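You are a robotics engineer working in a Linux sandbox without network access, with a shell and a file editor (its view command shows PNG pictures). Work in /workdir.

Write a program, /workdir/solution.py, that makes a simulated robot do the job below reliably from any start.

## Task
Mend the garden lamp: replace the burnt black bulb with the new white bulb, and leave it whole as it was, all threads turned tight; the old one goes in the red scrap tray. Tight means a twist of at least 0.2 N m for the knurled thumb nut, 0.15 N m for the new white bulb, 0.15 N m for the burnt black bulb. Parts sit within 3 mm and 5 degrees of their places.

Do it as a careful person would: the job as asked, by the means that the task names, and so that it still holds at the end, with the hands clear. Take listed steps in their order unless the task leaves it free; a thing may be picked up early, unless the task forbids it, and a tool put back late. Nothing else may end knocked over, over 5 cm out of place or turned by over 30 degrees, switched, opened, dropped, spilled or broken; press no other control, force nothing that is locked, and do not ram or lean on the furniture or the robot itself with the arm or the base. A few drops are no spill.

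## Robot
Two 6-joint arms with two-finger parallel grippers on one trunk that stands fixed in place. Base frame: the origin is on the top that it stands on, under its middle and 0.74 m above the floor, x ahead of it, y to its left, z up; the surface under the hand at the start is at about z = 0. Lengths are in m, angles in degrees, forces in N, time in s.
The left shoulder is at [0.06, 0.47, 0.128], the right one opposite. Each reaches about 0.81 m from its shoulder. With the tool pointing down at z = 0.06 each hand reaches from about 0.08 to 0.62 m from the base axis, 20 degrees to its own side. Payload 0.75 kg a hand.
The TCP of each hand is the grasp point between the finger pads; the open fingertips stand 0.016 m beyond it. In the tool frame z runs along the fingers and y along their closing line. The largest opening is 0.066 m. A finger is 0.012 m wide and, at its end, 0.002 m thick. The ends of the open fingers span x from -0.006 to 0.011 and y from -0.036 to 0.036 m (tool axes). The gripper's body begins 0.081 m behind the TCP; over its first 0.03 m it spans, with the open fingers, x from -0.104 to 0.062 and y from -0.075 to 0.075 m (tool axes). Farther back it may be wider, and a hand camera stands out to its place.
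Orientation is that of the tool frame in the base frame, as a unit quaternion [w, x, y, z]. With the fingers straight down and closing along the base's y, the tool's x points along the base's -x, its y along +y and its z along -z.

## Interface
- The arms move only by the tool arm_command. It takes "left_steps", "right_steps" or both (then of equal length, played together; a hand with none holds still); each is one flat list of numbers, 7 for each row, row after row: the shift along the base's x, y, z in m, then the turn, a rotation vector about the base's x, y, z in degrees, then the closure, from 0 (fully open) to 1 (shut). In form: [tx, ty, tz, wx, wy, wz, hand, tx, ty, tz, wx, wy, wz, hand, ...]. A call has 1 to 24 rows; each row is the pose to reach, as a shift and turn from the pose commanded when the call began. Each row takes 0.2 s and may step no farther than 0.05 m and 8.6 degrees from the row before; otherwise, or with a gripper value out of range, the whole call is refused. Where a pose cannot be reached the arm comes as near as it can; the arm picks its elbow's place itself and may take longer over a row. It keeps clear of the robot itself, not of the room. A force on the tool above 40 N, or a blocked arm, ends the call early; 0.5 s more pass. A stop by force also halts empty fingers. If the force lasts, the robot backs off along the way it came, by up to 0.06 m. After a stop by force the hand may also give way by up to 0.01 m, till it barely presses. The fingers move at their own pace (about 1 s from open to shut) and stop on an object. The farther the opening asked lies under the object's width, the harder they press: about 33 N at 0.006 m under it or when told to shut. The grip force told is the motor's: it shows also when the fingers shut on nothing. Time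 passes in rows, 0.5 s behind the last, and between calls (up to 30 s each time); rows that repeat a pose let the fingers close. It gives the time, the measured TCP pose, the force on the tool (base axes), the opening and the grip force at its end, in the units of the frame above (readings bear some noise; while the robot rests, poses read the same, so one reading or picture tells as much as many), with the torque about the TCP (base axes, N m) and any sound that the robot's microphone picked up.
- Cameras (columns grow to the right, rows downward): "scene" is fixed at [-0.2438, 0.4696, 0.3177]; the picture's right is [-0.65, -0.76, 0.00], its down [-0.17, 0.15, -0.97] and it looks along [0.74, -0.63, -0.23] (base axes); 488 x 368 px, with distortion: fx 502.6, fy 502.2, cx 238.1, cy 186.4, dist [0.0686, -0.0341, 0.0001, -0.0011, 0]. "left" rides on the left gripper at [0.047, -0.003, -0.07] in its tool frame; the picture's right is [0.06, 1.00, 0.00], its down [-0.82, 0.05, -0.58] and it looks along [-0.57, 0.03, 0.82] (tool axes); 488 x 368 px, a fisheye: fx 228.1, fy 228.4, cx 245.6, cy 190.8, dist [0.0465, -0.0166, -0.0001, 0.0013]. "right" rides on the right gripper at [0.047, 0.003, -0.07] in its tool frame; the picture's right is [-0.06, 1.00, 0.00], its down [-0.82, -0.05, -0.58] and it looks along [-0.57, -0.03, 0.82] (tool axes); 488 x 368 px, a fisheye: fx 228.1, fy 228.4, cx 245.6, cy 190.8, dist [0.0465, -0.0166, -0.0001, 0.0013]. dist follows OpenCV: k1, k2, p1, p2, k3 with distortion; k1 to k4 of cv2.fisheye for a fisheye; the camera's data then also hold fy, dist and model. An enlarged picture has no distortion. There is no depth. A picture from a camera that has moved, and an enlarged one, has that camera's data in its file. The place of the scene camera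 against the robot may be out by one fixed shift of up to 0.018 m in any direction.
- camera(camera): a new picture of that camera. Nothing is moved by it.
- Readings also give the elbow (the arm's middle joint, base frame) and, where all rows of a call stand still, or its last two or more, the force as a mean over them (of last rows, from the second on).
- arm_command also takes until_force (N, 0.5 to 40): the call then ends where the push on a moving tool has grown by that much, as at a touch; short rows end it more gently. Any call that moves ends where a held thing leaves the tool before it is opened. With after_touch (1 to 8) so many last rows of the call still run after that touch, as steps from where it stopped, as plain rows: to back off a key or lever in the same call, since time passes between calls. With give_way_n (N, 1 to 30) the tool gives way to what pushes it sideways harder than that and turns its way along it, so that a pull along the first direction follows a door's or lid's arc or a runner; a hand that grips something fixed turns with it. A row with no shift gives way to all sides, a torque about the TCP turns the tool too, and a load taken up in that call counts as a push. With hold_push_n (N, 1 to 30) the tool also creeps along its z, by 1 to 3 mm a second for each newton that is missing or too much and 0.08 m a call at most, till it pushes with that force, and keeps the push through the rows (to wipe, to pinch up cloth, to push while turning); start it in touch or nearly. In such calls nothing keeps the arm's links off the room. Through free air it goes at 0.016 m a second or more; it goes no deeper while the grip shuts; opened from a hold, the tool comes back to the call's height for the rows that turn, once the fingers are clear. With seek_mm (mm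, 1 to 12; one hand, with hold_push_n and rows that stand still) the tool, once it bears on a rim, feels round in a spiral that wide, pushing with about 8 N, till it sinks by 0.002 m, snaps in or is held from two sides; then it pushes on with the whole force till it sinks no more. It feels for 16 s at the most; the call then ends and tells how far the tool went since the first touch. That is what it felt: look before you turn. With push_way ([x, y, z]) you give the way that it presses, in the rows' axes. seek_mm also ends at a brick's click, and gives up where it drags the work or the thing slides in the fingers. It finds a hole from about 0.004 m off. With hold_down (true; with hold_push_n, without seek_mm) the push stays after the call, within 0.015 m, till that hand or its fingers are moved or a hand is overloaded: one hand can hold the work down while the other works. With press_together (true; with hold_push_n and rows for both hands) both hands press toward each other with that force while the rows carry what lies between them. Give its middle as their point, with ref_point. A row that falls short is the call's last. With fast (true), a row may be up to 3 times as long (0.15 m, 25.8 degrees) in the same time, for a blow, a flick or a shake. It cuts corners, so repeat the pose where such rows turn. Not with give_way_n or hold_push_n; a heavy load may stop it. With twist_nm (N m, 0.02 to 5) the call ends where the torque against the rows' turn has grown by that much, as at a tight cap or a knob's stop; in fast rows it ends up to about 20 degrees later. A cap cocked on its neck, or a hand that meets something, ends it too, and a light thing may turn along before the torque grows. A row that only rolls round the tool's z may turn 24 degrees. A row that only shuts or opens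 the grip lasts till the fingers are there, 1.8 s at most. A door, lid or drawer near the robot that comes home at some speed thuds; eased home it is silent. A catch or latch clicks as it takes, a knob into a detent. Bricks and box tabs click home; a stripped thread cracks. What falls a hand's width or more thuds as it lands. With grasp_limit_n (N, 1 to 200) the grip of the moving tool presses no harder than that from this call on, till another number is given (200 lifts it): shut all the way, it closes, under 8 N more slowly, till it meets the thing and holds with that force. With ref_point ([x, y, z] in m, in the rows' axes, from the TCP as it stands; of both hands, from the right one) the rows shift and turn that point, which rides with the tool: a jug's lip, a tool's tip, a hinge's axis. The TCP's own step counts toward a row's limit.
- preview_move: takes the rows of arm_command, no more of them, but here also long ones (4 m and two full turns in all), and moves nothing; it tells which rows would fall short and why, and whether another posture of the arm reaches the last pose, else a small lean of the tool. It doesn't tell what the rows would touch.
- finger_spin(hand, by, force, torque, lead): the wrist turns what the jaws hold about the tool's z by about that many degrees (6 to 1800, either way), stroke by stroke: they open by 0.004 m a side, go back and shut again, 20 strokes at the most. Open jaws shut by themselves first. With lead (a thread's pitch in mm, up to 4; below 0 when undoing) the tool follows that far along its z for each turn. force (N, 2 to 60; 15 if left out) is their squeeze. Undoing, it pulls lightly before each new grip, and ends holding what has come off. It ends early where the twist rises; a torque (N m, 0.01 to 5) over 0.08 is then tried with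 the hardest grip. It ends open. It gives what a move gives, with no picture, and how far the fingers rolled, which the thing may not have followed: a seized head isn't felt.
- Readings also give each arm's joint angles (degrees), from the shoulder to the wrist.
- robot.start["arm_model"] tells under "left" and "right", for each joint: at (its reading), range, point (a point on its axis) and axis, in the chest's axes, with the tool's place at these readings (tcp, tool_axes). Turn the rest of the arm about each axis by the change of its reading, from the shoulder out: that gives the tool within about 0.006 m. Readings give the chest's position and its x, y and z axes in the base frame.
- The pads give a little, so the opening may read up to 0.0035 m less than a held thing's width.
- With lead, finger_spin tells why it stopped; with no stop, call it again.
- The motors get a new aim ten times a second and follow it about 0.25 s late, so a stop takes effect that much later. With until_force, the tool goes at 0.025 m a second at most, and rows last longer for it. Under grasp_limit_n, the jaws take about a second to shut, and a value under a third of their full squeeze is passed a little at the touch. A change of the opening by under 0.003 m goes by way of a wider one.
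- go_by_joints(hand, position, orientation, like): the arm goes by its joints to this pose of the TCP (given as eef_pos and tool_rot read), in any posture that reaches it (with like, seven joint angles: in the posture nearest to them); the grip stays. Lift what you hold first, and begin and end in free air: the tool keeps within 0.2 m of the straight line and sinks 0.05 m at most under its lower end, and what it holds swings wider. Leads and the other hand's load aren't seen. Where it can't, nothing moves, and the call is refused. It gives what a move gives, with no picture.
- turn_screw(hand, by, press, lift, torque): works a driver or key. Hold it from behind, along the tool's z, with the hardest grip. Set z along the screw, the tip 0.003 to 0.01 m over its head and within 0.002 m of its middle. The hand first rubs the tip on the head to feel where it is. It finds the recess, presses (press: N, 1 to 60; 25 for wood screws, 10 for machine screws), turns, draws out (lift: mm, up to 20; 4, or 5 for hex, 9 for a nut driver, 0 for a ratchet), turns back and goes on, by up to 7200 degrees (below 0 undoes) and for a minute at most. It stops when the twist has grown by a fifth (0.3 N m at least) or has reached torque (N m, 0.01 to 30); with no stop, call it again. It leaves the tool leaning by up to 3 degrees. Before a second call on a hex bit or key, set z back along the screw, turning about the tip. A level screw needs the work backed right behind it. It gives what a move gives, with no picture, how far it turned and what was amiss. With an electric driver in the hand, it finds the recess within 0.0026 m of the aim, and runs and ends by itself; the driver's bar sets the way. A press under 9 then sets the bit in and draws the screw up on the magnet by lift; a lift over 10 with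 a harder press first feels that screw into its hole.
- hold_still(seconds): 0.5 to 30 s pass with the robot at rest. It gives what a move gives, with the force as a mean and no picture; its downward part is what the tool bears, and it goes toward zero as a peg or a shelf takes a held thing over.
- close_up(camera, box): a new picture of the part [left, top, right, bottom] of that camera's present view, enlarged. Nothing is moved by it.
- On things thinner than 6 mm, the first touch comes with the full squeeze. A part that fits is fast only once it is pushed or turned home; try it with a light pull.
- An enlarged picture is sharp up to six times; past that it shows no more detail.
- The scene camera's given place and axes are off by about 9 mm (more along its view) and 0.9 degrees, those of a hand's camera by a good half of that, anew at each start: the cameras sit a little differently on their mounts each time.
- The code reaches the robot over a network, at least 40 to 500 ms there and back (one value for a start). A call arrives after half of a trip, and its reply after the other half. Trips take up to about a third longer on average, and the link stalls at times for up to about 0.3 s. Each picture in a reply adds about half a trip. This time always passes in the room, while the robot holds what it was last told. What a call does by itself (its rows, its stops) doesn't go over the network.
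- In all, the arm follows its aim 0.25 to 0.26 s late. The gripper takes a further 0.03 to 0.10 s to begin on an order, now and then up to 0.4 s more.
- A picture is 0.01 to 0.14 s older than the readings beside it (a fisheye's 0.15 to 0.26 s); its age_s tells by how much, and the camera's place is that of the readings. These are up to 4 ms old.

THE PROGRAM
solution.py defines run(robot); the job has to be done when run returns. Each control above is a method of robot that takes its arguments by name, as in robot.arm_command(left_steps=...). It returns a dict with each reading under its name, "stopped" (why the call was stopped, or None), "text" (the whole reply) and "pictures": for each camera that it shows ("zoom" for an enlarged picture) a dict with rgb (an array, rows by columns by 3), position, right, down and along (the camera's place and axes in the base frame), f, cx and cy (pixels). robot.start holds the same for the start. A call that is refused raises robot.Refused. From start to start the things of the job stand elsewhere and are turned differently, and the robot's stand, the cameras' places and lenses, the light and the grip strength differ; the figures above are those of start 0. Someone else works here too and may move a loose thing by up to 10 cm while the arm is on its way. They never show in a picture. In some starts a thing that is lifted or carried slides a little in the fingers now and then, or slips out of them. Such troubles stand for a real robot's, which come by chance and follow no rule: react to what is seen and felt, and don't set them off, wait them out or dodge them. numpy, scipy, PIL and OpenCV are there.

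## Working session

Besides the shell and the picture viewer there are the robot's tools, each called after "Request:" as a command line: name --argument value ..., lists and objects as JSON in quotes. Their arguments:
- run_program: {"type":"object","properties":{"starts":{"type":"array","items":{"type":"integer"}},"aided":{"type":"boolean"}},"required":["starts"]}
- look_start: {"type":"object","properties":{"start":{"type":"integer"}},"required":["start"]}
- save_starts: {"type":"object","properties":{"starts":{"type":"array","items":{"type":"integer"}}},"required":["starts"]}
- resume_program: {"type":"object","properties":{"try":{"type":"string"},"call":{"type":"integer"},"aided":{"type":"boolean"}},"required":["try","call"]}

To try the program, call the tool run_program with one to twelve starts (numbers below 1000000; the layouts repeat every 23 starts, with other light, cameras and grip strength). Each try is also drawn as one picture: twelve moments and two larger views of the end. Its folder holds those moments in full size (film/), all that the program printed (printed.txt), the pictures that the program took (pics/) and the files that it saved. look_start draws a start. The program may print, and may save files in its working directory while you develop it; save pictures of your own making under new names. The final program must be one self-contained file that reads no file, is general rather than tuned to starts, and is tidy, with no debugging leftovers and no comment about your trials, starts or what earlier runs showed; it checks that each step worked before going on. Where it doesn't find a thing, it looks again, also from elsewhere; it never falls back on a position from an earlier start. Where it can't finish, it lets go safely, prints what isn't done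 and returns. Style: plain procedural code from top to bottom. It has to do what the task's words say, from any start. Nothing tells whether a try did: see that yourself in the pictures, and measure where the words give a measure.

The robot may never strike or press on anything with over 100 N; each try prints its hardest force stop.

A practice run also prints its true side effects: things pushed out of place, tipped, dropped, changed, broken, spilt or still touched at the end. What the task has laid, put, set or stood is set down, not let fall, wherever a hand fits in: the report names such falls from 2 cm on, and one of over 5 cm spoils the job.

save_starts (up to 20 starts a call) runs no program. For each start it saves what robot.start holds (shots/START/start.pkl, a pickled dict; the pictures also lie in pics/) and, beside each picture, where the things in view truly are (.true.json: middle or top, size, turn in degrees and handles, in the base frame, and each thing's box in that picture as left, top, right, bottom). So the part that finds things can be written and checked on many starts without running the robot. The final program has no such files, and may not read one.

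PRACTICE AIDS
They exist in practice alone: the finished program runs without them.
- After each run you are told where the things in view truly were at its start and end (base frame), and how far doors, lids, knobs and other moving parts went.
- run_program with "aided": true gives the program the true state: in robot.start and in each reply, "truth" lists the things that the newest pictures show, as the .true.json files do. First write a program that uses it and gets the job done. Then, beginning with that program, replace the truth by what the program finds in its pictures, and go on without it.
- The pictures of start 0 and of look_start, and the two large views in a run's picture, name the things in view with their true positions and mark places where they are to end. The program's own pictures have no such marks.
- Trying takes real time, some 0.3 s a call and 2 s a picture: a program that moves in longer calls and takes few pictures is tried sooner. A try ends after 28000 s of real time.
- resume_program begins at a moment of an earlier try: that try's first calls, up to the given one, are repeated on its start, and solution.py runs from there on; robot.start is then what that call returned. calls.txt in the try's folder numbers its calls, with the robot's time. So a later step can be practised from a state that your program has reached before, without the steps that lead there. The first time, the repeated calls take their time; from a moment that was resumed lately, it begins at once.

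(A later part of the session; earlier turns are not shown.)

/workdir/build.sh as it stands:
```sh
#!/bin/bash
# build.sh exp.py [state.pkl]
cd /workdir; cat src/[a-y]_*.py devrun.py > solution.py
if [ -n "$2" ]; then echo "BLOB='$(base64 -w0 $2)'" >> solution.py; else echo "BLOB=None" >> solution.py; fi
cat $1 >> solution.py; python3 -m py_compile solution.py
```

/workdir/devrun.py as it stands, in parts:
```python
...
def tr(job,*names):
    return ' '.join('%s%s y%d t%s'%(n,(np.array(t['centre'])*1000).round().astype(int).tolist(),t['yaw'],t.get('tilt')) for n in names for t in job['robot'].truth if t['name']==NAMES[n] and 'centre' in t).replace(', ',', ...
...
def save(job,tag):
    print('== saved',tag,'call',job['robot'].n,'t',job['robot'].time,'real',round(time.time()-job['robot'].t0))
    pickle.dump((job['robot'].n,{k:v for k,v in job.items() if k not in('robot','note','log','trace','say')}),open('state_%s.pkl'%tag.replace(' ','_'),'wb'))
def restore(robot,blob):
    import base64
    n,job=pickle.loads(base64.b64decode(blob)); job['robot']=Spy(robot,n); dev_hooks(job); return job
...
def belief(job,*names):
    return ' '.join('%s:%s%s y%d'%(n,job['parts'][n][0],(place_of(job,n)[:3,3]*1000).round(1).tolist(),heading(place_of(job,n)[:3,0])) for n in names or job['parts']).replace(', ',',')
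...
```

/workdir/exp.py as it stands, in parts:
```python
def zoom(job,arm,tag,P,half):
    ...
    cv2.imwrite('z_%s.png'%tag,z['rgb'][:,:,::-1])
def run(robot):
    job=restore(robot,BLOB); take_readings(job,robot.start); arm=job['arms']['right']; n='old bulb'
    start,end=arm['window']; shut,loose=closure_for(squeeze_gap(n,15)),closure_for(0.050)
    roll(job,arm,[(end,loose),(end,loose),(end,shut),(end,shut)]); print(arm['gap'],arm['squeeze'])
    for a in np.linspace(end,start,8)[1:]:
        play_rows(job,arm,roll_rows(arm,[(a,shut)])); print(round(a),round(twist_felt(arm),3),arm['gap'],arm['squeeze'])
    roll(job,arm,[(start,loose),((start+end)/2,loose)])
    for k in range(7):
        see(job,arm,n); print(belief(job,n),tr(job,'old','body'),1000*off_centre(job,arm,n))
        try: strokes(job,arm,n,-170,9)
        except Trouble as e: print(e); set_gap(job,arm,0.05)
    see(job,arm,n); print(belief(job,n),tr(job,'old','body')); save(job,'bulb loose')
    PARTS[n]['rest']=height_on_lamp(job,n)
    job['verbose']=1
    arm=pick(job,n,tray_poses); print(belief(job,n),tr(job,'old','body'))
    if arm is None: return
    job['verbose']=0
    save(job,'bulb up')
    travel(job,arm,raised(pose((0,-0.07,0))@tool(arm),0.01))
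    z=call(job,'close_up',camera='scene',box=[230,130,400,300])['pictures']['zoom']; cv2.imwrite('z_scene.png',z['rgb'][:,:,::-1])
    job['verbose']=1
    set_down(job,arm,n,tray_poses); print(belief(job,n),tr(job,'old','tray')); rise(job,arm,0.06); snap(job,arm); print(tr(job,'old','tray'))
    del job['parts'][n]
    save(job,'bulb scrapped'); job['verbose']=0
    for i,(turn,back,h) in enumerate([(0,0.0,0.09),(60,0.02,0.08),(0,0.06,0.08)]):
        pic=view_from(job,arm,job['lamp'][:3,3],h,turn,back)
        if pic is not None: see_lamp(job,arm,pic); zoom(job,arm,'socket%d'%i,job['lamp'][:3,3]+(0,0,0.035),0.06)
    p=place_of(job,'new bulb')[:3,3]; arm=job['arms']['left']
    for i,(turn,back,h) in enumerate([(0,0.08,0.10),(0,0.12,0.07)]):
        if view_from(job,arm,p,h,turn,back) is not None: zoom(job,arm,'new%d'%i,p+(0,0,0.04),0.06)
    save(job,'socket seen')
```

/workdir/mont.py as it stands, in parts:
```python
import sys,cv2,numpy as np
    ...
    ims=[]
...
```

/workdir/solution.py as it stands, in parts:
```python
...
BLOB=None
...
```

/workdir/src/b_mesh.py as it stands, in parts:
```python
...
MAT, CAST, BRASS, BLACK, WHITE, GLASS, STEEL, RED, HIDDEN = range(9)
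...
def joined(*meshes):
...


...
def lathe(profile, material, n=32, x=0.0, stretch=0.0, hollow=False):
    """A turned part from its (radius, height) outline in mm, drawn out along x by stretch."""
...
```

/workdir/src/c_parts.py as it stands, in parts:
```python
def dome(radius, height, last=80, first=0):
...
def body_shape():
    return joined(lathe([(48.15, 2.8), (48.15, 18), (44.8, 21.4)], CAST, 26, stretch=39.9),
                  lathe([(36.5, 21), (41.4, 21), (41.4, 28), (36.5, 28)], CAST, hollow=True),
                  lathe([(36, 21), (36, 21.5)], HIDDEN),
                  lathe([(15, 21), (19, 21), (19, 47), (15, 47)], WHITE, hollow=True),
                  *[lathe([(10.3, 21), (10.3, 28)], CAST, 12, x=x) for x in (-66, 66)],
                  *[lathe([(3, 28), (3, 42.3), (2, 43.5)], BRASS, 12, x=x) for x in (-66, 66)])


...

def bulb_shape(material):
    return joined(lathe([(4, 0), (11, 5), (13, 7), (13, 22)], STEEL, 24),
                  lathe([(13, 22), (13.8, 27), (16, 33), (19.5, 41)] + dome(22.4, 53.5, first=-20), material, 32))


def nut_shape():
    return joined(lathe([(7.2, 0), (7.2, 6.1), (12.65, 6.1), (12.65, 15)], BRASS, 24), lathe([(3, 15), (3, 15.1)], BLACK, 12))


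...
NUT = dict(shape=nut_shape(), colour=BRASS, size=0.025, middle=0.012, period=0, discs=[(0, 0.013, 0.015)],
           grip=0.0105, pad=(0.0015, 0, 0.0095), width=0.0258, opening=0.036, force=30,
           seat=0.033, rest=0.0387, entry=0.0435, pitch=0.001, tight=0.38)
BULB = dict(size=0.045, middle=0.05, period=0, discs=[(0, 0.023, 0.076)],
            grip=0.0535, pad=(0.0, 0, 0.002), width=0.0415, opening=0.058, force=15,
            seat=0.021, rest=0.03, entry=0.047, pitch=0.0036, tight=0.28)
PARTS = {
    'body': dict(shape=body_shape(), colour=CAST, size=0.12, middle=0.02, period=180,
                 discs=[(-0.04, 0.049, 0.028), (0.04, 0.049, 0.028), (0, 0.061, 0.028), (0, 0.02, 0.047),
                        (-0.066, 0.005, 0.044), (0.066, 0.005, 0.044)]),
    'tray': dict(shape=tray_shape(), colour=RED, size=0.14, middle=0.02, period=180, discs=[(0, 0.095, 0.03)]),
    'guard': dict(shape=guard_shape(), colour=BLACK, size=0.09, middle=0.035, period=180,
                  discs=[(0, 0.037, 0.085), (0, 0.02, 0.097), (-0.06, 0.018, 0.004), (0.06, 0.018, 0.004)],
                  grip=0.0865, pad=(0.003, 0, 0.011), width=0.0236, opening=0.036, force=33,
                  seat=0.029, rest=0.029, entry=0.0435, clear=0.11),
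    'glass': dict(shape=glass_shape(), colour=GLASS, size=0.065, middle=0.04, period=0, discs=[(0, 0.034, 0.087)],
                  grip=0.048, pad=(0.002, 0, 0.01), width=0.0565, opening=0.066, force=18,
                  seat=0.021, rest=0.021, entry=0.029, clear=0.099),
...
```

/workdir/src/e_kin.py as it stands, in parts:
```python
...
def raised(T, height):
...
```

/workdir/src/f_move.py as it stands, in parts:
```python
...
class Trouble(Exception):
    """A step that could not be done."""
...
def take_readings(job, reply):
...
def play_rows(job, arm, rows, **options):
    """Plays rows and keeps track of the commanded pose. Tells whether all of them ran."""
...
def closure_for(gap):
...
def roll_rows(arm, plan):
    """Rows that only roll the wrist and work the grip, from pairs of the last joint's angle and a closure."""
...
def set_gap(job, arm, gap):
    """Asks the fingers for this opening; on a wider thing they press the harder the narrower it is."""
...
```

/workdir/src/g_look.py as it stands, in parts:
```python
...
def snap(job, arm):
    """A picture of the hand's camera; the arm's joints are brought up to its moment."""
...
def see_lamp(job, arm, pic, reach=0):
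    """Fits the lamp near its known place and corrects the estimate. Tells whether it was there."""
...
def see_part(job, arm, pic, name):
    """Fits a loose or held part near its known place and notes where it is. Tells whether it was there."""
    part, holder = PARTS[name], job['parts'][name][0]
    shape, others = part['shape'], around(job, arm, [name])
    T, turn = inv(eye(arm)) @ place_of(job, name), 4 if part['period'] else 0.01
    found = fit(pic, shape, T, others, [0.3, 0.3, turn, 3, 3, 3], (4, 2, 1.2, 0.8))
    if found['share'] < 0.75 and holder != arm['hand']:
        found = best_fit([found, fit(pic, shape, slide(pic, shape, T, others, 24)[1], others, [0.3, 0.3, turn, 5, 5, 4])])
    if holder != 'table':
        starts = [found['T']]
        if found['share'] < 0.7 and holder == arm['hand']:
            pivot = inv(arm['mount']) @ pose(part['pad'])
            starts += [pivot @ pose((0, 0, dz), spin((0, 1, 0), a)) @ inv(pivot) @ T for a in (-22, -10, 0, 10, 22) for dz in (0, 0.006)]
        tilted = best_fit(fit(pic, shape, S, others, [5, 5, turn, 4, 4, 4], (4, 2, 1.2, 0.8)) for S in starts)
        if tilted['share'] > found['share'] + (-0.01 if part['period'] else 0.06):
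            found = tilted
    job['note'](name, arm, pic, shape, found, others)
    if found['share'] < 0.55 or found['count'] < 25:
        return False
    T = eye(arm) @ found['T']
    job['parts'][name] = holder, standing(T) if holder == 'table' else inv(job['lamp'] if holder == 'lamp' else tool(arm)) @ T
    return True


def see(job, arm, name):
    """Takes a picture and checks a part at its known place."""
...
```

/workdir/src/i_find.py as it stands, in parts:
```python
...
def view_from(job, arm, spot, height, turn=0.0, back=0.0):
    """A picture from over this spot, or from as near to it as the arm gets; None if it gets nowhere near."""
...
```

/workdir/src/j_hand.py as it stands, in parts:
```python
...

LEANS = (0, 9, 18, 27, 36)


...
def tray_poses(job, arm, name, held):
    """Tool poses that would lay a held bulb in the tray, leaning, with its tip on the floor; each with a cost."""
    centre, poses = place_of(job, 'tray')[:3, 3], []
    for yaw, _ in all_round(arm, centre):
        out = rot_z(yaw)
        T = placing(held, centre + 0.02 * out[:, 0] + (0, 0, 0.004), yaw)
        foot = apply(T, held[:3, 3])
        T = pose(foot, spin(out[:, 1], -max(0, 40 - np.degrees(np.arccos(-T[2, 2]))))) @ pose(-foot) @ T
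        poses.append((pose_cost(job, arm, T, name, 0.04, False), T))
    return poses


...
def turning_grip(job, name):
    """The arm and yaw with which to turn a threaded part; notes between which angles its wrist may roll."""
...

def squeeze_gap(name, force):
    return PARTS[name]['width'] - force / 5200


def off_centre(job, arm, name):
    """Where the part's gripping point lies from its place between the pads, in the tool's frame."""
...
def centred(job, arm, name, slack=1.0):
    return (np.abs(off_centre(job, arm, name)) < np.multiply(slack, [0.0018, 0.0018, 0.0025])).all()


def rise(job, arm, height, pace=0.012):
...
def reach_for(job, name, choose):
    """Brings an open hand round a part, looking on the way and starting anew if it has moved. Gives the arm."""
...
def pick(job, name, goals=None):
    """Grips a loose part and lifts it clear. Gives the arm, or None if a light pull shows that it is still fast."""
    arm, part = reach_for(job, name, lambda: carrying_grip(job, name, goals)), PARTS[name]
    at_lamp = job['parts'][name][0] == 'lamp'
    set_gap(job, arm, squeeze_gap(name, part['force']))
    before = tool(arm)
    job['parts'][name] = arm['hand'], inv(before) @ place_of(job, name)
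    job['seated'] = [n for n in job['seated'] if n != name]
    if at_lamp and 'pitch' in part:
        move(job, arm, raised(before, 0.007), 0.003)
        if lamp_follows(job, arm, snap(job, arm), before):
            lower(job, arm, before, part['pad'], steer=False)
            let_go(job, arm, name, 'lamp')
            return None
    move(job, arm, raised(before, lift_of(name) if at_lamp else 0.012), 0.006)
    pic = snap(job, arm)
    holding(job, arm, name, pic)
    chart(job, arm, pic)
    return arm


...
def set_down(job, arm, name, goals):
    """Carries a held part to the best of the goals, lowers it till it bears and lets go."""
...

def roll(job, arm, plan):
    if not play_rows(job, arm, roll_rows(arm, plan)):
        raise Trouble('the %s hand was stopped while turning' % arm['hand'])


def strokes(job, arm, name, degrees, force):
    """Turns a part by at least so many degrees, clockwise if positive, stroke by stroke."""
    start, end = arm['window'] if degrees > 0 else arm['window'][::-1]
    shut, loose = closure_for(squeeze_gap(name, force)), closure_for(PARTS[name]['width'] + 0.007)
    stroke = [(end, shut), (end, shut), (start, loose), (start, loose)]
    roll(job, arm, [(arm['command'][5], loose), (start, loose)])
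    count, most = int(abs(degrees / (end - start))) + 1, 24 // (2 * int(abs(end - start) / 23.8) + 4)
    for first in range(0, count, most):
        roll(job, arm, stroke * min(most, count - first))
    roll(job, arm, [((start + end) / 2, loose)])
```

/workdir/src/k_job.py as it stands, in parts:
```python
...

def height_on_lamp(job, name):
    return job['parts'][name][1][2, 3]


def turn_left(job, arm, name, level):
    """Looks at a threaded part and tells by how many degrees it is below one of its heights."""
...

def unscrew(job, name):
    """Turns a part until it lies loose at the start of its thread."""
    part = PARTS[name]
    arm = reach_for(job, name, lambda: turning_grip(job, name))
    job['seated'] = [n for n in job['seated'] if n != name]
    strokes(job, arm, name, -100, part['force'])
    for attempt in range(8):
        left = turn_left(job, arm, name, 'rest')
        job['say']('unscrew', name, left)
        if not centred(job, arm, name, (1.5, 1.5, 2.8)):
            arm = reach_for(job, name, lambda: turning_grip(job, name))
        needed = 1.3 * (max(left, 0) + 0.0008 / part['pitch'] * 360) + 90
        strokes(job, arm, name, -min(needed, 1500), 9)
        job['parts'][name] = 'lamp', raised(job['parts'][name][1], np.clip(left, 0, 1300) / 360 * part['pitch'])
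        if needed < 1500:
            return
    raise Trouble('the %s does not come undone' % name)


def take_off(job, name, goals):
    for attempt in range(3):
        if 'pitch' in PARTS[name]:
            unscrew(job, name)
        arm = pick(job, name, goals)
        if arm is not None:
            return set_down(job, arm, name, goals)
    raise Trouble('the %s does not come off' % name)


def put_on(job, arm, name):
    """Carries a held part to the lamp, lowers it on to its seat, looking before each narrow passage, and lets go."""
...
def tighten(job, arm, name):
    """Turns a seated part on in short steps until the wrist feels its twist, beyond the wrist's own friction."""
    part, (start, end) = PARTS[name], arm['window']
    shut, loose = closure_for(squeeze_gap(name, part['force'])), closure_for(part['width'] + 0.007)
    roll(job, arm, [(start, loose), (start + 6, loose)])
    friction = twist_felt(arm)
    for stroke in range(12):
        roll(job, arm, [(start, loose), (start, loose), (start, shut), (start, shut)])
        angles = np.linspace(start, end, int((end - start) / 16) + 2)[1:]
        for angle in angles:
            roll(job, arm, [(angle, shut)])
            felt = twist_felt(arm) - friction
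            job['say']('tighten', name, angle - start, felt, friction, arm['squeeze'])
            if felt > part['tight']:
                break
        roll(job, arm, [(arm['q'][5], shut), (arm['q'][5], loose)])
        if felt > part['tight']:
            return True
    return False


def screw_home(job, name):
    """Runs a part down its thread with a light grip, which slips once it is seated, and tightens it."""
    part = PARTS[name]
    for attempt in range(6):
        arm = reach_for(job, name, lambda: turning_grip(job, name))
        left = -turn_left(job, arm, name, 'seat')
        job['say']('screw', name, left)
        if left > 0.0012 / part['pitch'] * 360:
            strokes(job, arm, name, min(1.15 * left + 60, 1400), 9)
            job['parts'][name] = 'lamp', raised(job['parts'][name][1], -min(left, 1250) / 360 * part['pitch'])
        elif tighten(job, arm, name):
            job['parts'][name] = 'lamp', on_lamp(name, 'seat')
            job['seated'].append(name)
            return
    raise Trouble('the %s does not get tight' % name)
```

View /workdir/v/a.png

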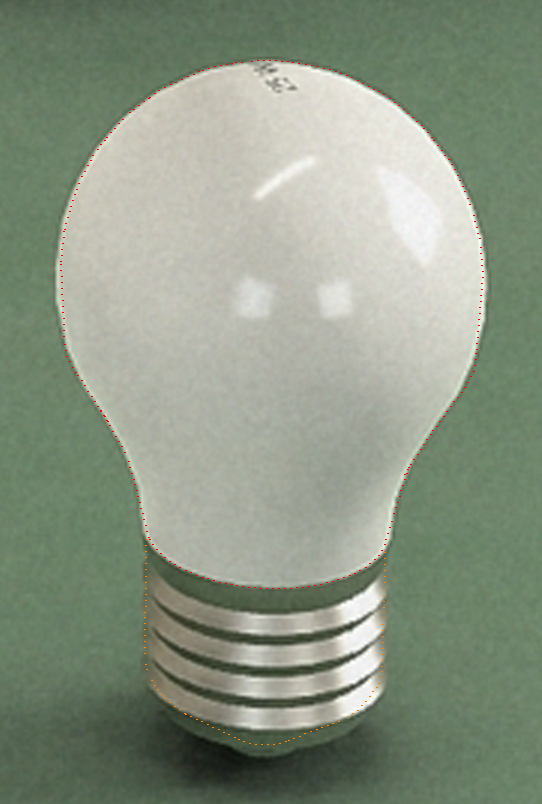

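```bash
cd /workdir && python3 - <<'E'
p='/workdir/src/c_parts.py'; s=open(p).read()
a=s.index("def bulb_shape"); b=s.index("def nut_shape")
s=s[:a]+'''def bulb_shape(material):
    neck = [(13, 24), (13.5, 28), (15.1, 34), (18.1, 40), (21.1, 45.7)]
    return joined(lathe([(4, 0), (9, 3), (12, 6)], HIDDEN, 12), lathe([(12, 6), (13, 7.5), (13, 24)], STEEL, 24),
                  lathe(neck + dome(22.5, 53.5, first=-10), material))


'''+s[b:]
s=s.replace("lathe([(15, 21), (19, 21), (19, 47), (15, 47)], WHITE, hollow=True),","lathe([(15, 21), (19, 21), (19, 47), (15, 47)], WHITE, hollow=True), lathe([(14.8, 21), (14.8, 46.8)], BLACK),")
s=s.replace("grip=0.0535, pad=(0.0, 0, 0.002), width=0.0415, opening=0.058, force=15,\n            seat=0.021, rest=0.03,","grip=0.0535, pad=(0.001, 0, 0.005), slack=(0.0018, 0.0018, 0.0035), width=0.0425, opening=0.058, force=16,\n            seat=0.021, rest=0.032,")
s=s.replace("grip=0.0105, pad=(0.0015, 0, 0.0095), width","grip=0.0105, pad=(0.0015, 0, 0.0095), slack=(0.0018, 0.0018, 0.0025), width")
s=s.replace("grip=0.0865, pad=(0.003, 0, 0.011), width","grip=0.0865, pad=(0.003, 0, 0.011), slack=(0.0015, 0.0018, 0.0025), width")
s=s.replace("grip=0.048, pad=(0.002, 0, 0.01), width","grip=0.048, pad=(0.002, 0, 0.01), slack=(0.002, 0.0018, 0.004), width")
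open(p,'w').write(s)

p='/workdir/src/g_look.py'; s=open(p).read()
s=s.replace("    if holder != 'table':\n        starts","    if holder == arm['hand'] or holder == 'lamp' and name == 'guard':\n        starts")
open(p,'w').write(s)

p='/workdir/src/j_hand.py'; s=open(p).read()
s=s.replace("np.multiply(slack, [0.0018, 0.0018, 0.0025])","np.multiply(slack, PARTS[name]['slack'])")
s=s.replace("np.degrees(np.arccos(-T[2, 2]))","np.degrees(np.arccos(min(1, -T[2, 2])))")
s=s.replace('''def squeeze_gap(name, force):
    return PARTS[name]['width'] - force / 5200
''','''def grip(job, arm, name, force):
    """Shuts the fingers on a part with about this force, going by the width that they feel. Gives the closure."""
    set_gap(job, arm, PARTS[name]['width'] - force / STIFFNESS)
    for _ in range(2):
        if abs(arm['squeeze'] - force) > 0.25 * force and force < 25 and arm['gap'] > PARTS[name]['width'] - 0.006:
            set_gap(job, arm, arm['gap'] - force / STIFFNESS)
    return arm['closure']
''')
s=s.replace("LEANS = (0, 9, 18, 27, 36)","LEANS = (0, 9, 18, 27, 36)\nSTIFFNESS = 5200     # newtons of squeeze for each metre that the fingers are asked to be narrower than they can")
s=s.replace("    set_gap(job, arm, squeeze_gap(name, part['force']))\n","    grip(job, arm, name, part['force'])\n")
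a=s.index("def roll(job"); s=s[:a]+'''def roll(job, arm, plan):
    return play_rows(job, arm, roll_rows(arm, plan))


def strokes(job, arm, name, degrees, force):
    """Turns a part by about so many degrees, clockwise if positive, stroke by stroke."""
    start, end = arm['window'] if degrees > 0 else arm['window'][::-1]
    roll(job, arm, [(start, arm['closure'])])
    shut, loose = grip(job, arm, name, force), closure_for(arm['gap'] + 0.008)
    stroke = [(end, shut), (end, shut), (start, loose), (start, loose)]
    count, most = int(abs(degrees / (end - start))) + 1, 24 // (2 * int(abs(end - start) / 23.8) + 4)
    for first in range(0, count, most):
        if not roll(job, arm, stroke * min(most, count - first)):
            break
    roll(job, arm, [(arm['command'][5], loose), ((start + end) / 2, loose)])
'''
open(p,'w').write(s)

p='/workdir/src/k_job.py'; s=open(p).read()
a=s.index("def unscrew("); b=s.index("def take_off")
s=s[:a]+'''def unscrew(job, name):
    """Turns a part until it lies loose at the start of its thread."""
    part, turn = PARTS[name], 360 / PARTS[name]['pitch']
    arm = reach_for(job, name, lambda: turning_grip(job, name))
    job['seated'] = [n for n in job['seated'] if n != name]
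    strokes(job, arm, name, -90, part['force'])
    for attempt in range(8):
        left = part['rest'] - seen_height(job, arm, name)
        job['say']('unscrew', name, left, off_centre(job, arm, name) * 1000, arm['gap'])
        if not centred(job, arm, name, (1.5, 1.5, 2.8)):
            arm = reach_for(job, name, lambda: turning_grip(job, name))
        needed = 1.3 * (max(left, 0) + 0.0008) + 90 / turn
        strokes(job, arm, name, -min(needed, 0.0045) * turn, 10)
        job['parts'][name] = 'lamp', raised(job['parts'][name][1], np.clip(left, 0, 0.004))
        if needed < 0.0045:
            return
    raise Trouble('the %s does not come undone' % name)


'''+s[b:]
a=s.index("def height_on_lamp("); b=s.index("def unscrew")
s=s[:a]+'''def seen_height(job, arm, name):
    """Looks at a part on the lamp and tells how high its foot is."""
    if not see(job, arm, name):
        raise Trouble('the %s is not where it should be' % name)
    return job['parts'][name][1][2, 3]


'''+s[b:]
s=s.replace('''    shut, loose = closure_for(squeeze_gap(name, part['force'])), closure_for(part['width'] + 0.007)
    roll(job, arm, [(start, loose), (start + 6, loose)])''','''    loose = closure_for(part['width'] + 0.007)
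    roll(job, arm, [(start, loose), (start + 6, loose)])''')
s=s.replace('''        roll(job, arm, [(start, loose), (start, loose), (start, shut), (start, shut)])
''','''        roll(job, arm, [(start, loose)])
        shut = grip(job, arm, name, part['force'])
''')
s=s.replace('''        left = -turn_left(job, arm, name, 'seat')
        job['say']('screw', name, left)
        if left > 0.0012 / part['pitch'] * 360:
            strokes(job, arm, name, min(1.15 * left + 60, 1400), 9)
            job['parts'][name] = 'lamp', raised(job['parts'][name][1], -min(left, 1250) / 360 * part['pitch'])''','''        left = job['parts'][name][1][2, 3] - part['seat']
        job['say']('screw', name, left)
        if left > 0.0012:
            strokes(job, arm, name, min(1.15 * left, 0.0045) / part['pitch'] * 360, 9)
            job['parts'][name] = 'lamp', raised(job['parts'][name][1], -min(left, 0.004))''')
open(p,'w').write(s)

s=open('/workdir/exp.py').read()
s=s[:s.index('def run(')]+'''def run(robot):
    job=restore(robot,BLOB); take_readings(job,robot.start); arm=job['arms']['right']; n='old bulb'
    old=job['say']; job['say']=lambda *a: old(*a,tr(job,'old'))
    unscrew(job,n)
    for k in range(2):
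        print(seen_height(job,arm,n),tr(job,'old','body'),1000*off_centre(job,arm,n)); strokes(job,arm,n,-170,10)
    print(seen_height(job,arm,n),tr(job,'old','body'),1000*off_centre(job,arm,n))
    save(job,'bulb loose')
    job['verbose']=1
    arm=pick(job,n,tray_poses); print(belief(job,n),tr(job,'old','body'))
    if arm is None: return
    save(job,'bulb up')
    set_down(job,arm,n,tray_poses); print(belief(job,n),tr(job,'old','tray')); rise(job,arm,0.06); snap(job,arm); print(tr(job,'old','tray'))
    del job['parts'][n]
    save(job,'bulb scrapped'); job['verbose']=0
    for i,(turn,back,h) in enumerate([(0,0.0,0.09),(60,0.0,0.08)]):
        pic=view_from(job,arm,job['lamp'][:3,3],h,turn,back)
        if pic is not None: see_lamp(job,arm,pic); zoom(job,arm,'socket%d'%i,job['lamp'][:3,3]+(0,0,0.035),0.05)
    save(job,'socket seen'); job['verbose']=1
    n='new bulb'; job['say']=lambda *a: old(*a,tr(job,'new'))
    arm=pick(job,n,seat_poses); print(arm['hand'],belief(job,n),tr(job,'new')); save(job,'new up')
    put_on(job,arm,n); print(belief(job,n),tr(job,'new','body')); save(job,'new in')
    screw_home(job,n); print(belief(job,n),tr(job,'new','body')); save(job,'new tight')
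'''
open('/workdir/exp.py','w').write(s)
E
./build.sh exp.py runs/022_start0/state_bulb_reached.pkl
```

```text
(no output)
```

Request:
resume_program --try "022_start0" --call 362 --aided true

```text
start 0: the program ran to its end; ended at 983 s after 272 calls; force stops 0; side effects: none; picture: runs/025_start0/film.png
truly, at the start (base frame, m): cast lamp body middle [0.371, -0.11, 0.024], turned -123.0 degrees; lamp glass middle [0.365, -0.108, 0.064], turned -123.0 degrees; wire lamp guard middle [0.365, -0.108, 0.078], turned -123.0 degrees; new white bulb middle [0.157, 0.06, 0.038], turned -25.0 degrees; knurled thumb nut middle [0.401, -0.052, 0.04], turned -123.0 degrees; knurled thumb nut middle [0.329, -0.163, 0.04], turned -123.0 degrees; burnt black bulb middle [0.365, -0.108, 0.059], turned -123.0 degrees; red scrap tray top [0.32, -0.32, 0.004], turned -90.0 degrees; bulb block middle [0.33, 0.195, 0.014], turned -90.0 degrees; leaflet middle [0.583, 0.012, 0.133], turned -92.0 degrees; red scrap tray middle [0.32, -0.32, 0.015], turned -90.0 degrees; blue cartridge fuse middle [0.38, 0.372, 0.03], turned -90.0 degrees
truly, at the end (base frame, m): cast lamp body middle [0.347, -0.127, 0.024], turned 143.0 degrees; lamp glass middle [0.148, -0.108, 0.043], turned -125.0 degrees; wire lamp guard middle [0.521, -0.401, 0.049], turned -112.0 degrees; new white bulb middle [0.35, -0.122, 0.059], turned -16.0 degrees; knurled thumb nut middle [0.251, -0.055, 0.008], turned 83.0 degrees; knurled thumb nut middle [0.237, -0.174, 0.008], turned 122.0 degrees; burnt black bulb middle [0.327, -0.309, 0.023], turned 38.0 degrees; porcelain screw cap middle [0.293, 0.443, 0.019], turned -90.0 degrees; porcelain screw cap middle [0.225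, 0.477, 0.019], turned -90.0 degrees; porcelain screw cap middle [0.293, 0.511, 0.019], turned -90.0 degrees; grey cartridge fuse middle [0.38, 0.454, 0.03], turned -90.0 degrees; red scrap tray middle [0.32, -0.32, 0.015], turned -90.0 degrees; green cartridge fuse middle [0.38, 0.413, 0.03], turned -90.0 degrees; yellow cartridge fuse middle [0.38, 0.495, 0.03], turned -90.0 degrees; porcelain screw cap middle [0.225, 0.545, 0.019], turned -90.0 degrees; blue cartridge fuse middle [0.38, 0.372, 0.03], turned -90.0 degrees
 new bulb 1.00 97
      lower [0.8, 1.8, -7.5, 3.1, -2.7, 0.1]
      lower [-1.1, -1.1, -5.5, 2.3, -1.9, 0.3]
      lower [-0.3, -0.4, -0.8, 2.2, -1.8, 0.3]
      lower [0.2, -0.0, 0.0, 2.2, -1.8, -0.2]
    fit #567 lamp 0.93 201
    fit #567 new bulb 1.00 106
      lower [0.0, 0.1, -6.3, 2.7, -2.1, -0.2]
      lower [-0.1, -0.2, -3.5, 2.4, -1.9, -0.1]
      lower [0.2, -0.8, -0.2, 1.9, -1.6, -0.5]
    fit #571 lamp 0.93 197
    fit #571 new bulb 1.00 105
   screw new bulb 0.0019 new[362,-114,60] y128 t0 #571 t910
    fit #580 lamp 0.14 202
    fit #583 search body 0.84 226
    fit #583 lamp 1.00 188
    fit #586 lamp 1.00 203
    fit #586 new bulb 1.00 39
      lower [0.8, 0.3, -10.7, 0.6, -0.2, 0.2]
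      lower [0.2, -0.6, -2.2, 0.4, 0.0, -0.0]
      lower [-0.3, 0.5, -0.3, 0.4, -0.1, 0.2]
    fit #590 lamp 0.99 219
    fit #590 new bulb 1.00 60
      lower [-0.6, 0.7, -39.2, 0.3, 0.1, 0.2]
      lower [-0.4, 0.4, -26.6, 0.5, -0.1, 0.0]
      lower [-0.4, 0.4, -16.1, 0.5, -0.1, -0.2]
      lower [0.7, 0.4, -8.7, 0.6, -0.1, -0.2]
      lower [0.3, -0.4, -3.3, 0.1, 0.1, -0.1]
      lower [-0.0, -0.3, -0.7, 0.1, 0.1, -0.2]
      lower [-0.7, 0.9, 0.9, 0.3, 0.1, 0.0]
    fit #597 lamp 0.97 235
    fit #597 new bulb 1.00 111
   screw new bulb 0.0014 new[354,-116,59] y5 t0 #597 t940
    fit #604 lamp 0.96 244
    fit #604 new bulb 1.00 117
    fit #606 lamp 0.98 237
    fit #606 new bulb 1.00 117
      lower [-2.4, 1.7, -7.8, 0.6, -0.1, 0.5]
      lower [-0.8, -1.2, -4.5, 0.3, 0.1, 0.2]
      lower [0.2, 0.2, 1.2, 0.4, -0.1, 0.0]
    fit #610 lamp 0.96 244
    fit #610 new bulb 1.00 110
   screw new bulb 0.0012 new[353,-117,59] y-5 t0 #610 t956
    fit #618 lamp 0.88 269
    fit #618 new bulb 1.00 107
    fit #620 lamp 0.98 244
    fit #620 new bulb 1.00 106
      lower [-3.0, -1.9, -10.4, 0.5, 0.0, -0.0]
      lower [-0.0, -0.4, -6.3, 0.6, -0.1, 0.2]
      lower [0.8, 0.3, -1.1, 0.7, -0.1, -0.1]
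      lower [0.5, 0.1, 1.8, 0.4, 0.0, -0.1]
    fit #625 lamp 0.96 253
    fit #625 new bulb 1.00 112
      lower [0.4, 0.9, -8.7, 0.4, 0.1, 0.1]
      lower [-0.5, -0.5, -4.3, 0.1, 0.4, -0.1]
      lower [-0.2, 0.6, 2.2, 0.7, -0.2, -0.2]
    fit #629 lamp 0.96 252
    fit #629 new bulb 1.00 110
   screw new bulb 0.0012 new[351,-121,59] y-13 t0 #629 t977
   tighten new bulb 15.6667 0.6387 -0.0195 16.3 new[350,-122,59] y-16 t0 #633 t981
new bulb:lamp[350.4,-117.8,20.8] y-33 new[350,-122,59] y-16 t0 body[347,-127,24] y143 t0
== saved new tight call 634 t 982.6 real 476
```

```bash
cd /workdir; cat runs/025_start0/printed.txt | grep -v "lower \[" | cut -c1-250
```

```text
    fit #364 lamp 0.99 172
    fit #364 old bulb 0.93 122
    fit #368 lamp 0.97 178
    fit #368 old bulb 0.98 126
    fit #373 lamp 0.98 177
    fit #373 old bulb 0.96 97
   unscrew old bulb 0.0102 [ 0.   1.4 -5. ] 0.0499 old[364,-107,60] y-29 t0 #373 t634
    fit #381 lamp 0.99 169
    fit #381 old bulb 0.89 103
   unscrew old bulb 0.0058 [ -0.5   1.8 -10.9] 0.0496 old[364,-107,65] y66 t0 #381 t651
    fit #384 lamp 0.96 181
    fit #384 old bulb 0.94 140
    fit #389 lamp 0.97 186
    fit #389 old bulb 0.95 114
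    fit #396 lamp 0.95 178
    fit #396 old bulb 0.89 125
   unscrew old bulb 0.0024 [-1.6 -0.6 -8.5] 0.0501 old[364,-107,68] y157 t0 #396 t674
    fit #403 lamp 0.92 182
    fit #403 old bulb 0.87 111
   unscrew old bulb 0.0022 [-1.5 -0.6 -9.5] 0.0488 old[364,-107,68] y-170 t0 #403 t690
    fit #411 lamp 0.93 182
    fit #411 old bulb 0.90 106
   unscrew old bulb 0.0023 [-1.4 -0.3 -9.2] 0.0483 old[364,-107,68] y-75 t0 #411 t706
    fit #419 lamp 0.97 178
    fit #419 old bulb 0.85 113
   unscrew old bulb 0.0018 [ -2.4  -0.4 -10.6] 0.0484 old[364,-107,68] y19 t0 #419 t723
    fit #422 lamp 0.96 184
    fit #422 old bulb 0.93 141
    fit #425 lamp 0.95 186
    fit #425 old bulb 0.96 121
    fit #433 lamp 0.98 175
    fit #433 old bulb 0.98 103
0.02978822684204832 old[364,-107,68] y88 t0 body[370,-110,24] y-122 t0 [ 1.5 -0.6 -2.1]
    fit #438 lamp 0.95 176
    fit #438 old bulb 0.99 108
0.02986224897363801 old[364,-107,68] y-87 t0 body[370,-110,24] y-122 t0 [-0.8 -0.3 -3.4]
    fit #444 lamp 0.96 180
    fit #444 old bulb 1.00 100
0.02996194996843369 old[364,-107,68] y96 t0 body[370,-110,24] y-122 t0 [ 0.1 -0.8 -3.4]
== saved bulb loose call 444 t 762.9 real 193
    fit #447 lamp 0.93 186
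    fit #447 old bulb 0.94 127
    fit #450 follows 0.94 180
   risen 0.0 0.0111 old[365,-105,80] y96 t1 #450 t768
    fit #452 old bulb 0.92 111
old bulb:right[363.1,-102.3,52.6] y58 old[362,-106,91] y96 t1 body[370,-110,24] y-122 t0
== saved bulb up call 452 t 769.5 real 205
    fit #456 old bulb 0.71 126
old bulb:table[303.4,-295.4,1.1] y99 old[301,-311,23] y169 t78 tray[320,-320,15] y-90 t0
old[327,-309,23] y38 t78 tray[320,-320,15] y-90 t0
== saved bulb scrapped call 469 t 790.4 real 235
== saved socket seen call 481 t 802.9 real 252
    fit #484 new bulb 1.00 75
    fit #488 new bulb 1.00 107
    fit #495 new bulb 0.92 175
    fit #498 new bulb 0.92 156
right new bulb:right[157.7,66.9,17.2] y0 new[157,59,52] y-25 t0
== saved new up call 498 t 822.0 real 275
    fit #501 lamp 0.97 183
    fit #501 new bulb 0.77 154
   put_on new bulb True [-2.1  2.1 37.4] [ 0.5 -0.  -0.3] new[365,-104,106] y-85 t2 #501 t827
    fit #503 lamp 0.95 184
    fit #503 new bulb 0.83 157
   put_on new bulb True [-0.8  0.1 33.9] [-1.5 -0.7 -0.3] new[364,-105,103] y-85 t2 #503 t829
    fit #517 lamp 0.94 185
    fit #517 new bulb 1.00 132
   put_on new bulb True [-0.5  2.   0.1] [-2.5 -1.  -0. ] new[366,-105,69] y-85 t4 #517 t843
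new bulb:lamp[365.4,-102.4,32.6] y-60 new[364,-107,68] y-85 t0 body[370,-110,24] y-122 t0
== saved new in call 518 t 844.1 real 304
    fit #520 lamp 0.84 198
    fit #520 new bulb 1.00 127
    fit #523 lamp 0.98 206
    fit #523 new bulb 1.00 106
   screw new bulb 0.0105 new[364,-107,68] y-85 t0 #523 t848
    fit #533 lamp 1.00 243
    fit #533 new bulb 1.00 85
    fit #536 lamp 0.97 200
    fit #536 new bulb 1.00 111
    fit #540 lamp 0.93 195
    fit #540 new bulb 1.00 115
   screw new bulb 0.0064 new[364,-107,64] y-148 t0 #540 t872
    fit #549 lamp 0.82 222
    fit #549 new bulb 1.00 90
    fit #552 lamp 1.00 243
    fit #552 new bulb 1.00 82
    fit #558 lamp 0.99 190
    fit #558 new bulb 1.00 96
    fit #562 lamp 0.94 199
    fit #562 new bulb 1.00 97
    fit #567 lamp 0.93 201
    fit #567 new bulb 1.00 106
    fit #571 lamp 0.93 197
    fit #571 new bulb 1.00 105
   screw new bulb 0.0019 new[362,-114,60] y128 t0 #571 t910
    fit #580 lamp 0.14 202
    fit #583 search body 0.84 226
    fit #583 lamp 1.00 188
    fit #586 lamp 1.00 203
    fit #586 new bulb 1.00 39
    fit #590 lamp 0.99 219
    fit #590 new bulb 1.00 60
    fit #597 lamp 0.97 235
    fit #597 new bulb 1.00 111
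   screw new bulb 0.0014 new[354,-116,59] y5 t0 #597 t940
    fit #604 lamp 0.96 244
    fit #604 new bulb 1.00 117
    fit #606 lamp 0.98 237
    fit #606 new bulb 1.00 117
    fit #610 lamp 0.96 244
    fit #610 new bulb 1.00 110
   screw new bulb 0.0012 new[353,-117,59] y-5 t0 #610 t956
    fit #618 lamp 0.88 269
    fit #618 new bulb 1.00 107
    fit #620 lamp 0.98 244
    fit #620 new bulb 1.00 106
    fit #625 lamp 0.96 253
    fit #625 new bulb 1.00 112
    fit #629 lamp 0.96 252
    fit #629 new bulb 1.00 110
   screw new bulb 0.0012 new[351,-121,59] y-13 t0 #629 t977
   tighten new bulb 15.6667 0.6387 -0.0195 16.3 new[350,-122,59] y-16 t0 #633 t981
new bulb:lamp[350.4,-117.8,20.8] y-33 new[350,-122,59] y-16 t0 body[347,-127,24] y143 t0
== saved new tight call 634 t 982.6 real 476
```

```bash
cd /workdir
sed -n '/saved new in/,/#580/p' runs/025_start0/printed.txt | cut -c1-200; sed -n '/#503 new/,/#517 lamp/p' runs/025_start0/printed.txt; R=runs/025_start0; python3 mont.py v/m.png 4 488 $R/z_socket0.png $R/z_socket1.png $R/o0456_oldbulb.jpg $R/o0498_newbulb.jpg $R/o0503_newbulb.jpg $R/o0503_lamp.jpg $R/o0517_newbulb.jpg $R/o0549_newbulb.jpg
```

```text
== saved new in call 518 t 844.1 real 304
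    fit #520 lamp 0.84 198
    fit #520 new bulb 1.00 127
      lower [-3.1, -3.4, -4.4, 3.1, -2.5, 0.3]
    fit #523 lamp 0.98 206
    fit #523 new bulb 1.00 106
   screw new bulb 0.0105 new[364,-107,68] y-85 t0 #523 t848
    fit #533 lamp 1.00 243
    fit #533 new bulb 1.00 85
      lower [-0.6, 1.0, -9.2, 3.6, -3.0, 0.4]
      lower [-1.6, -1.5, -5.7, 3.0, -2.5, 0.2]
      lower [-0.2, 0.1, 0.2, 3.1, -2.6, 0.3]
    fit #536 lamp 0.97 200
    fit #536 new bulb 1.00 111
      lower [1.0, -0.4, -8.0, 3.7, -2.9, 0.2]
      lower [1.0, -0.2, -3.6, 3.4, -2.6, 0.2]
      lower [0.6, -0.6, 1.1, 3.0, -2.3, 0.2]
    fit #540 lamp 0.93 195
    fit #540 new bulb 1.00 115
   screw new bulb 0.0064 new[364,-107,64] y-148 t0 #540 t872
    fit #549 lamp 0.82 222
    fit #549 new bulb 1.00 90
      lower [-2.4, -4.7, -12.5, 2.9, -2.4, 0.3]
    fit #552 lamp 1.00 243
    fit #552 new bulb 1.00 82
      lower [-0.3, -1.9, -11.4, 3.6, -2.9, 0.3]
      lower [-0.1, -1.3, -6.0, 3.4, -2.8, -0.2]
      lower [-0.8, -0.2, -2.4, 3.3, -2.7, 0.0]
      lower [-0.8, -0.6, -1.5, 3.1, -2.5, -0.1]
      lower [1.0, -0.6, 1.2, 3.2, -2.6, -0.3]
      lower [1.2, -0.4, 1.6, 3.2, -2.6, -0.4]
    fit #558 lamp 0.99 190
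    fit #558 new bulb 1.00 96
      lower [1.6, 0.9, -4.6, 3.9, -3.2, -0.7]
      lower [0.2, 1.0, 1.8, 3.0, -2.6, 0.2]
    fit #562 lamp 0.94 199
    fit #562 new bulb 1.00 97
      lower [0.8, 1.8, -7.5, 3.1, -2.7, 0.1]
      lower [-1.1, -1.1, -5.5, 2.3, -1.9, 0.3]
      lower [-0.3, -0.4, -0.8, 2.2, -1.8, 0.3]
      lower [0.2, -0.0, 0.0, 2.2, -1.8, -0.2]
    fit #567 lamp 0.93 201
    fit #567 new bulb 1.00 106
      lower [0.0, 0.1, -6.3, 2.7, -2.1, -0.2]
      lower [-0.1, -0.2, -3.5, 2.4, -1.9, -0.1]
      lower [0.2, -0.8, -0.2, 1.9, -1.6, -0.5]
    fit #571 lamp 0.93 197
    fit #571 new bulb 1.00 105
   screw new bulb 0.0019 new[362,-114,60] y128 t0 #571 t910
    fit #580 lamp 0.14 202
    fit #503 new bulb 0.83 157
   put_on new bulb True [-0.8  0.1 33.9] [-1.5 -0.7 -0.3] new[364,-105,103] y-85 t2 #503 t829
      lower [0.3, -0.8, -35.9, 1.3, -1.0, 0.3]
      lower [0.0, 0.4, -32.7, 1.3, -1.1, -0.3]
      lower [-0.2, 0.5, -27.9, 1.5, -1.2, -0.2]
      lower [-0.2, 0.6, -24.5, 1.5, -1.2, -0.2]
      lower [-0.6, 0.1, -23.0, 1.5, -1.2, -0.2]
      lower [0.4, 1.5, -17.9, 1.9, -1.6, -0.3]
      lower [0.5, 2.0, -15.7, 2.1, -1.8, -0.4]
      lower [-0.4, 0.9, -13.5, 2.0, -1.7, -0.3]
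      lower [-0.5, 0.8, -10.4, 1.9, -1.6, -0.2]
      lower [-0.4, 0.3, -9.2, 1.9, -1.6, -0.2]
      lower [-0.3, 0.7, -4.1, 2.1, -1.6, -0.1]
      lower [0.4, 0.3, -1.9, 2.3, -1.8, -0.2]
      lower [0.4, 0.3, -1.9, 2.3, -1.8, -0.2]
    fit #517 lamp 0.94 185
```

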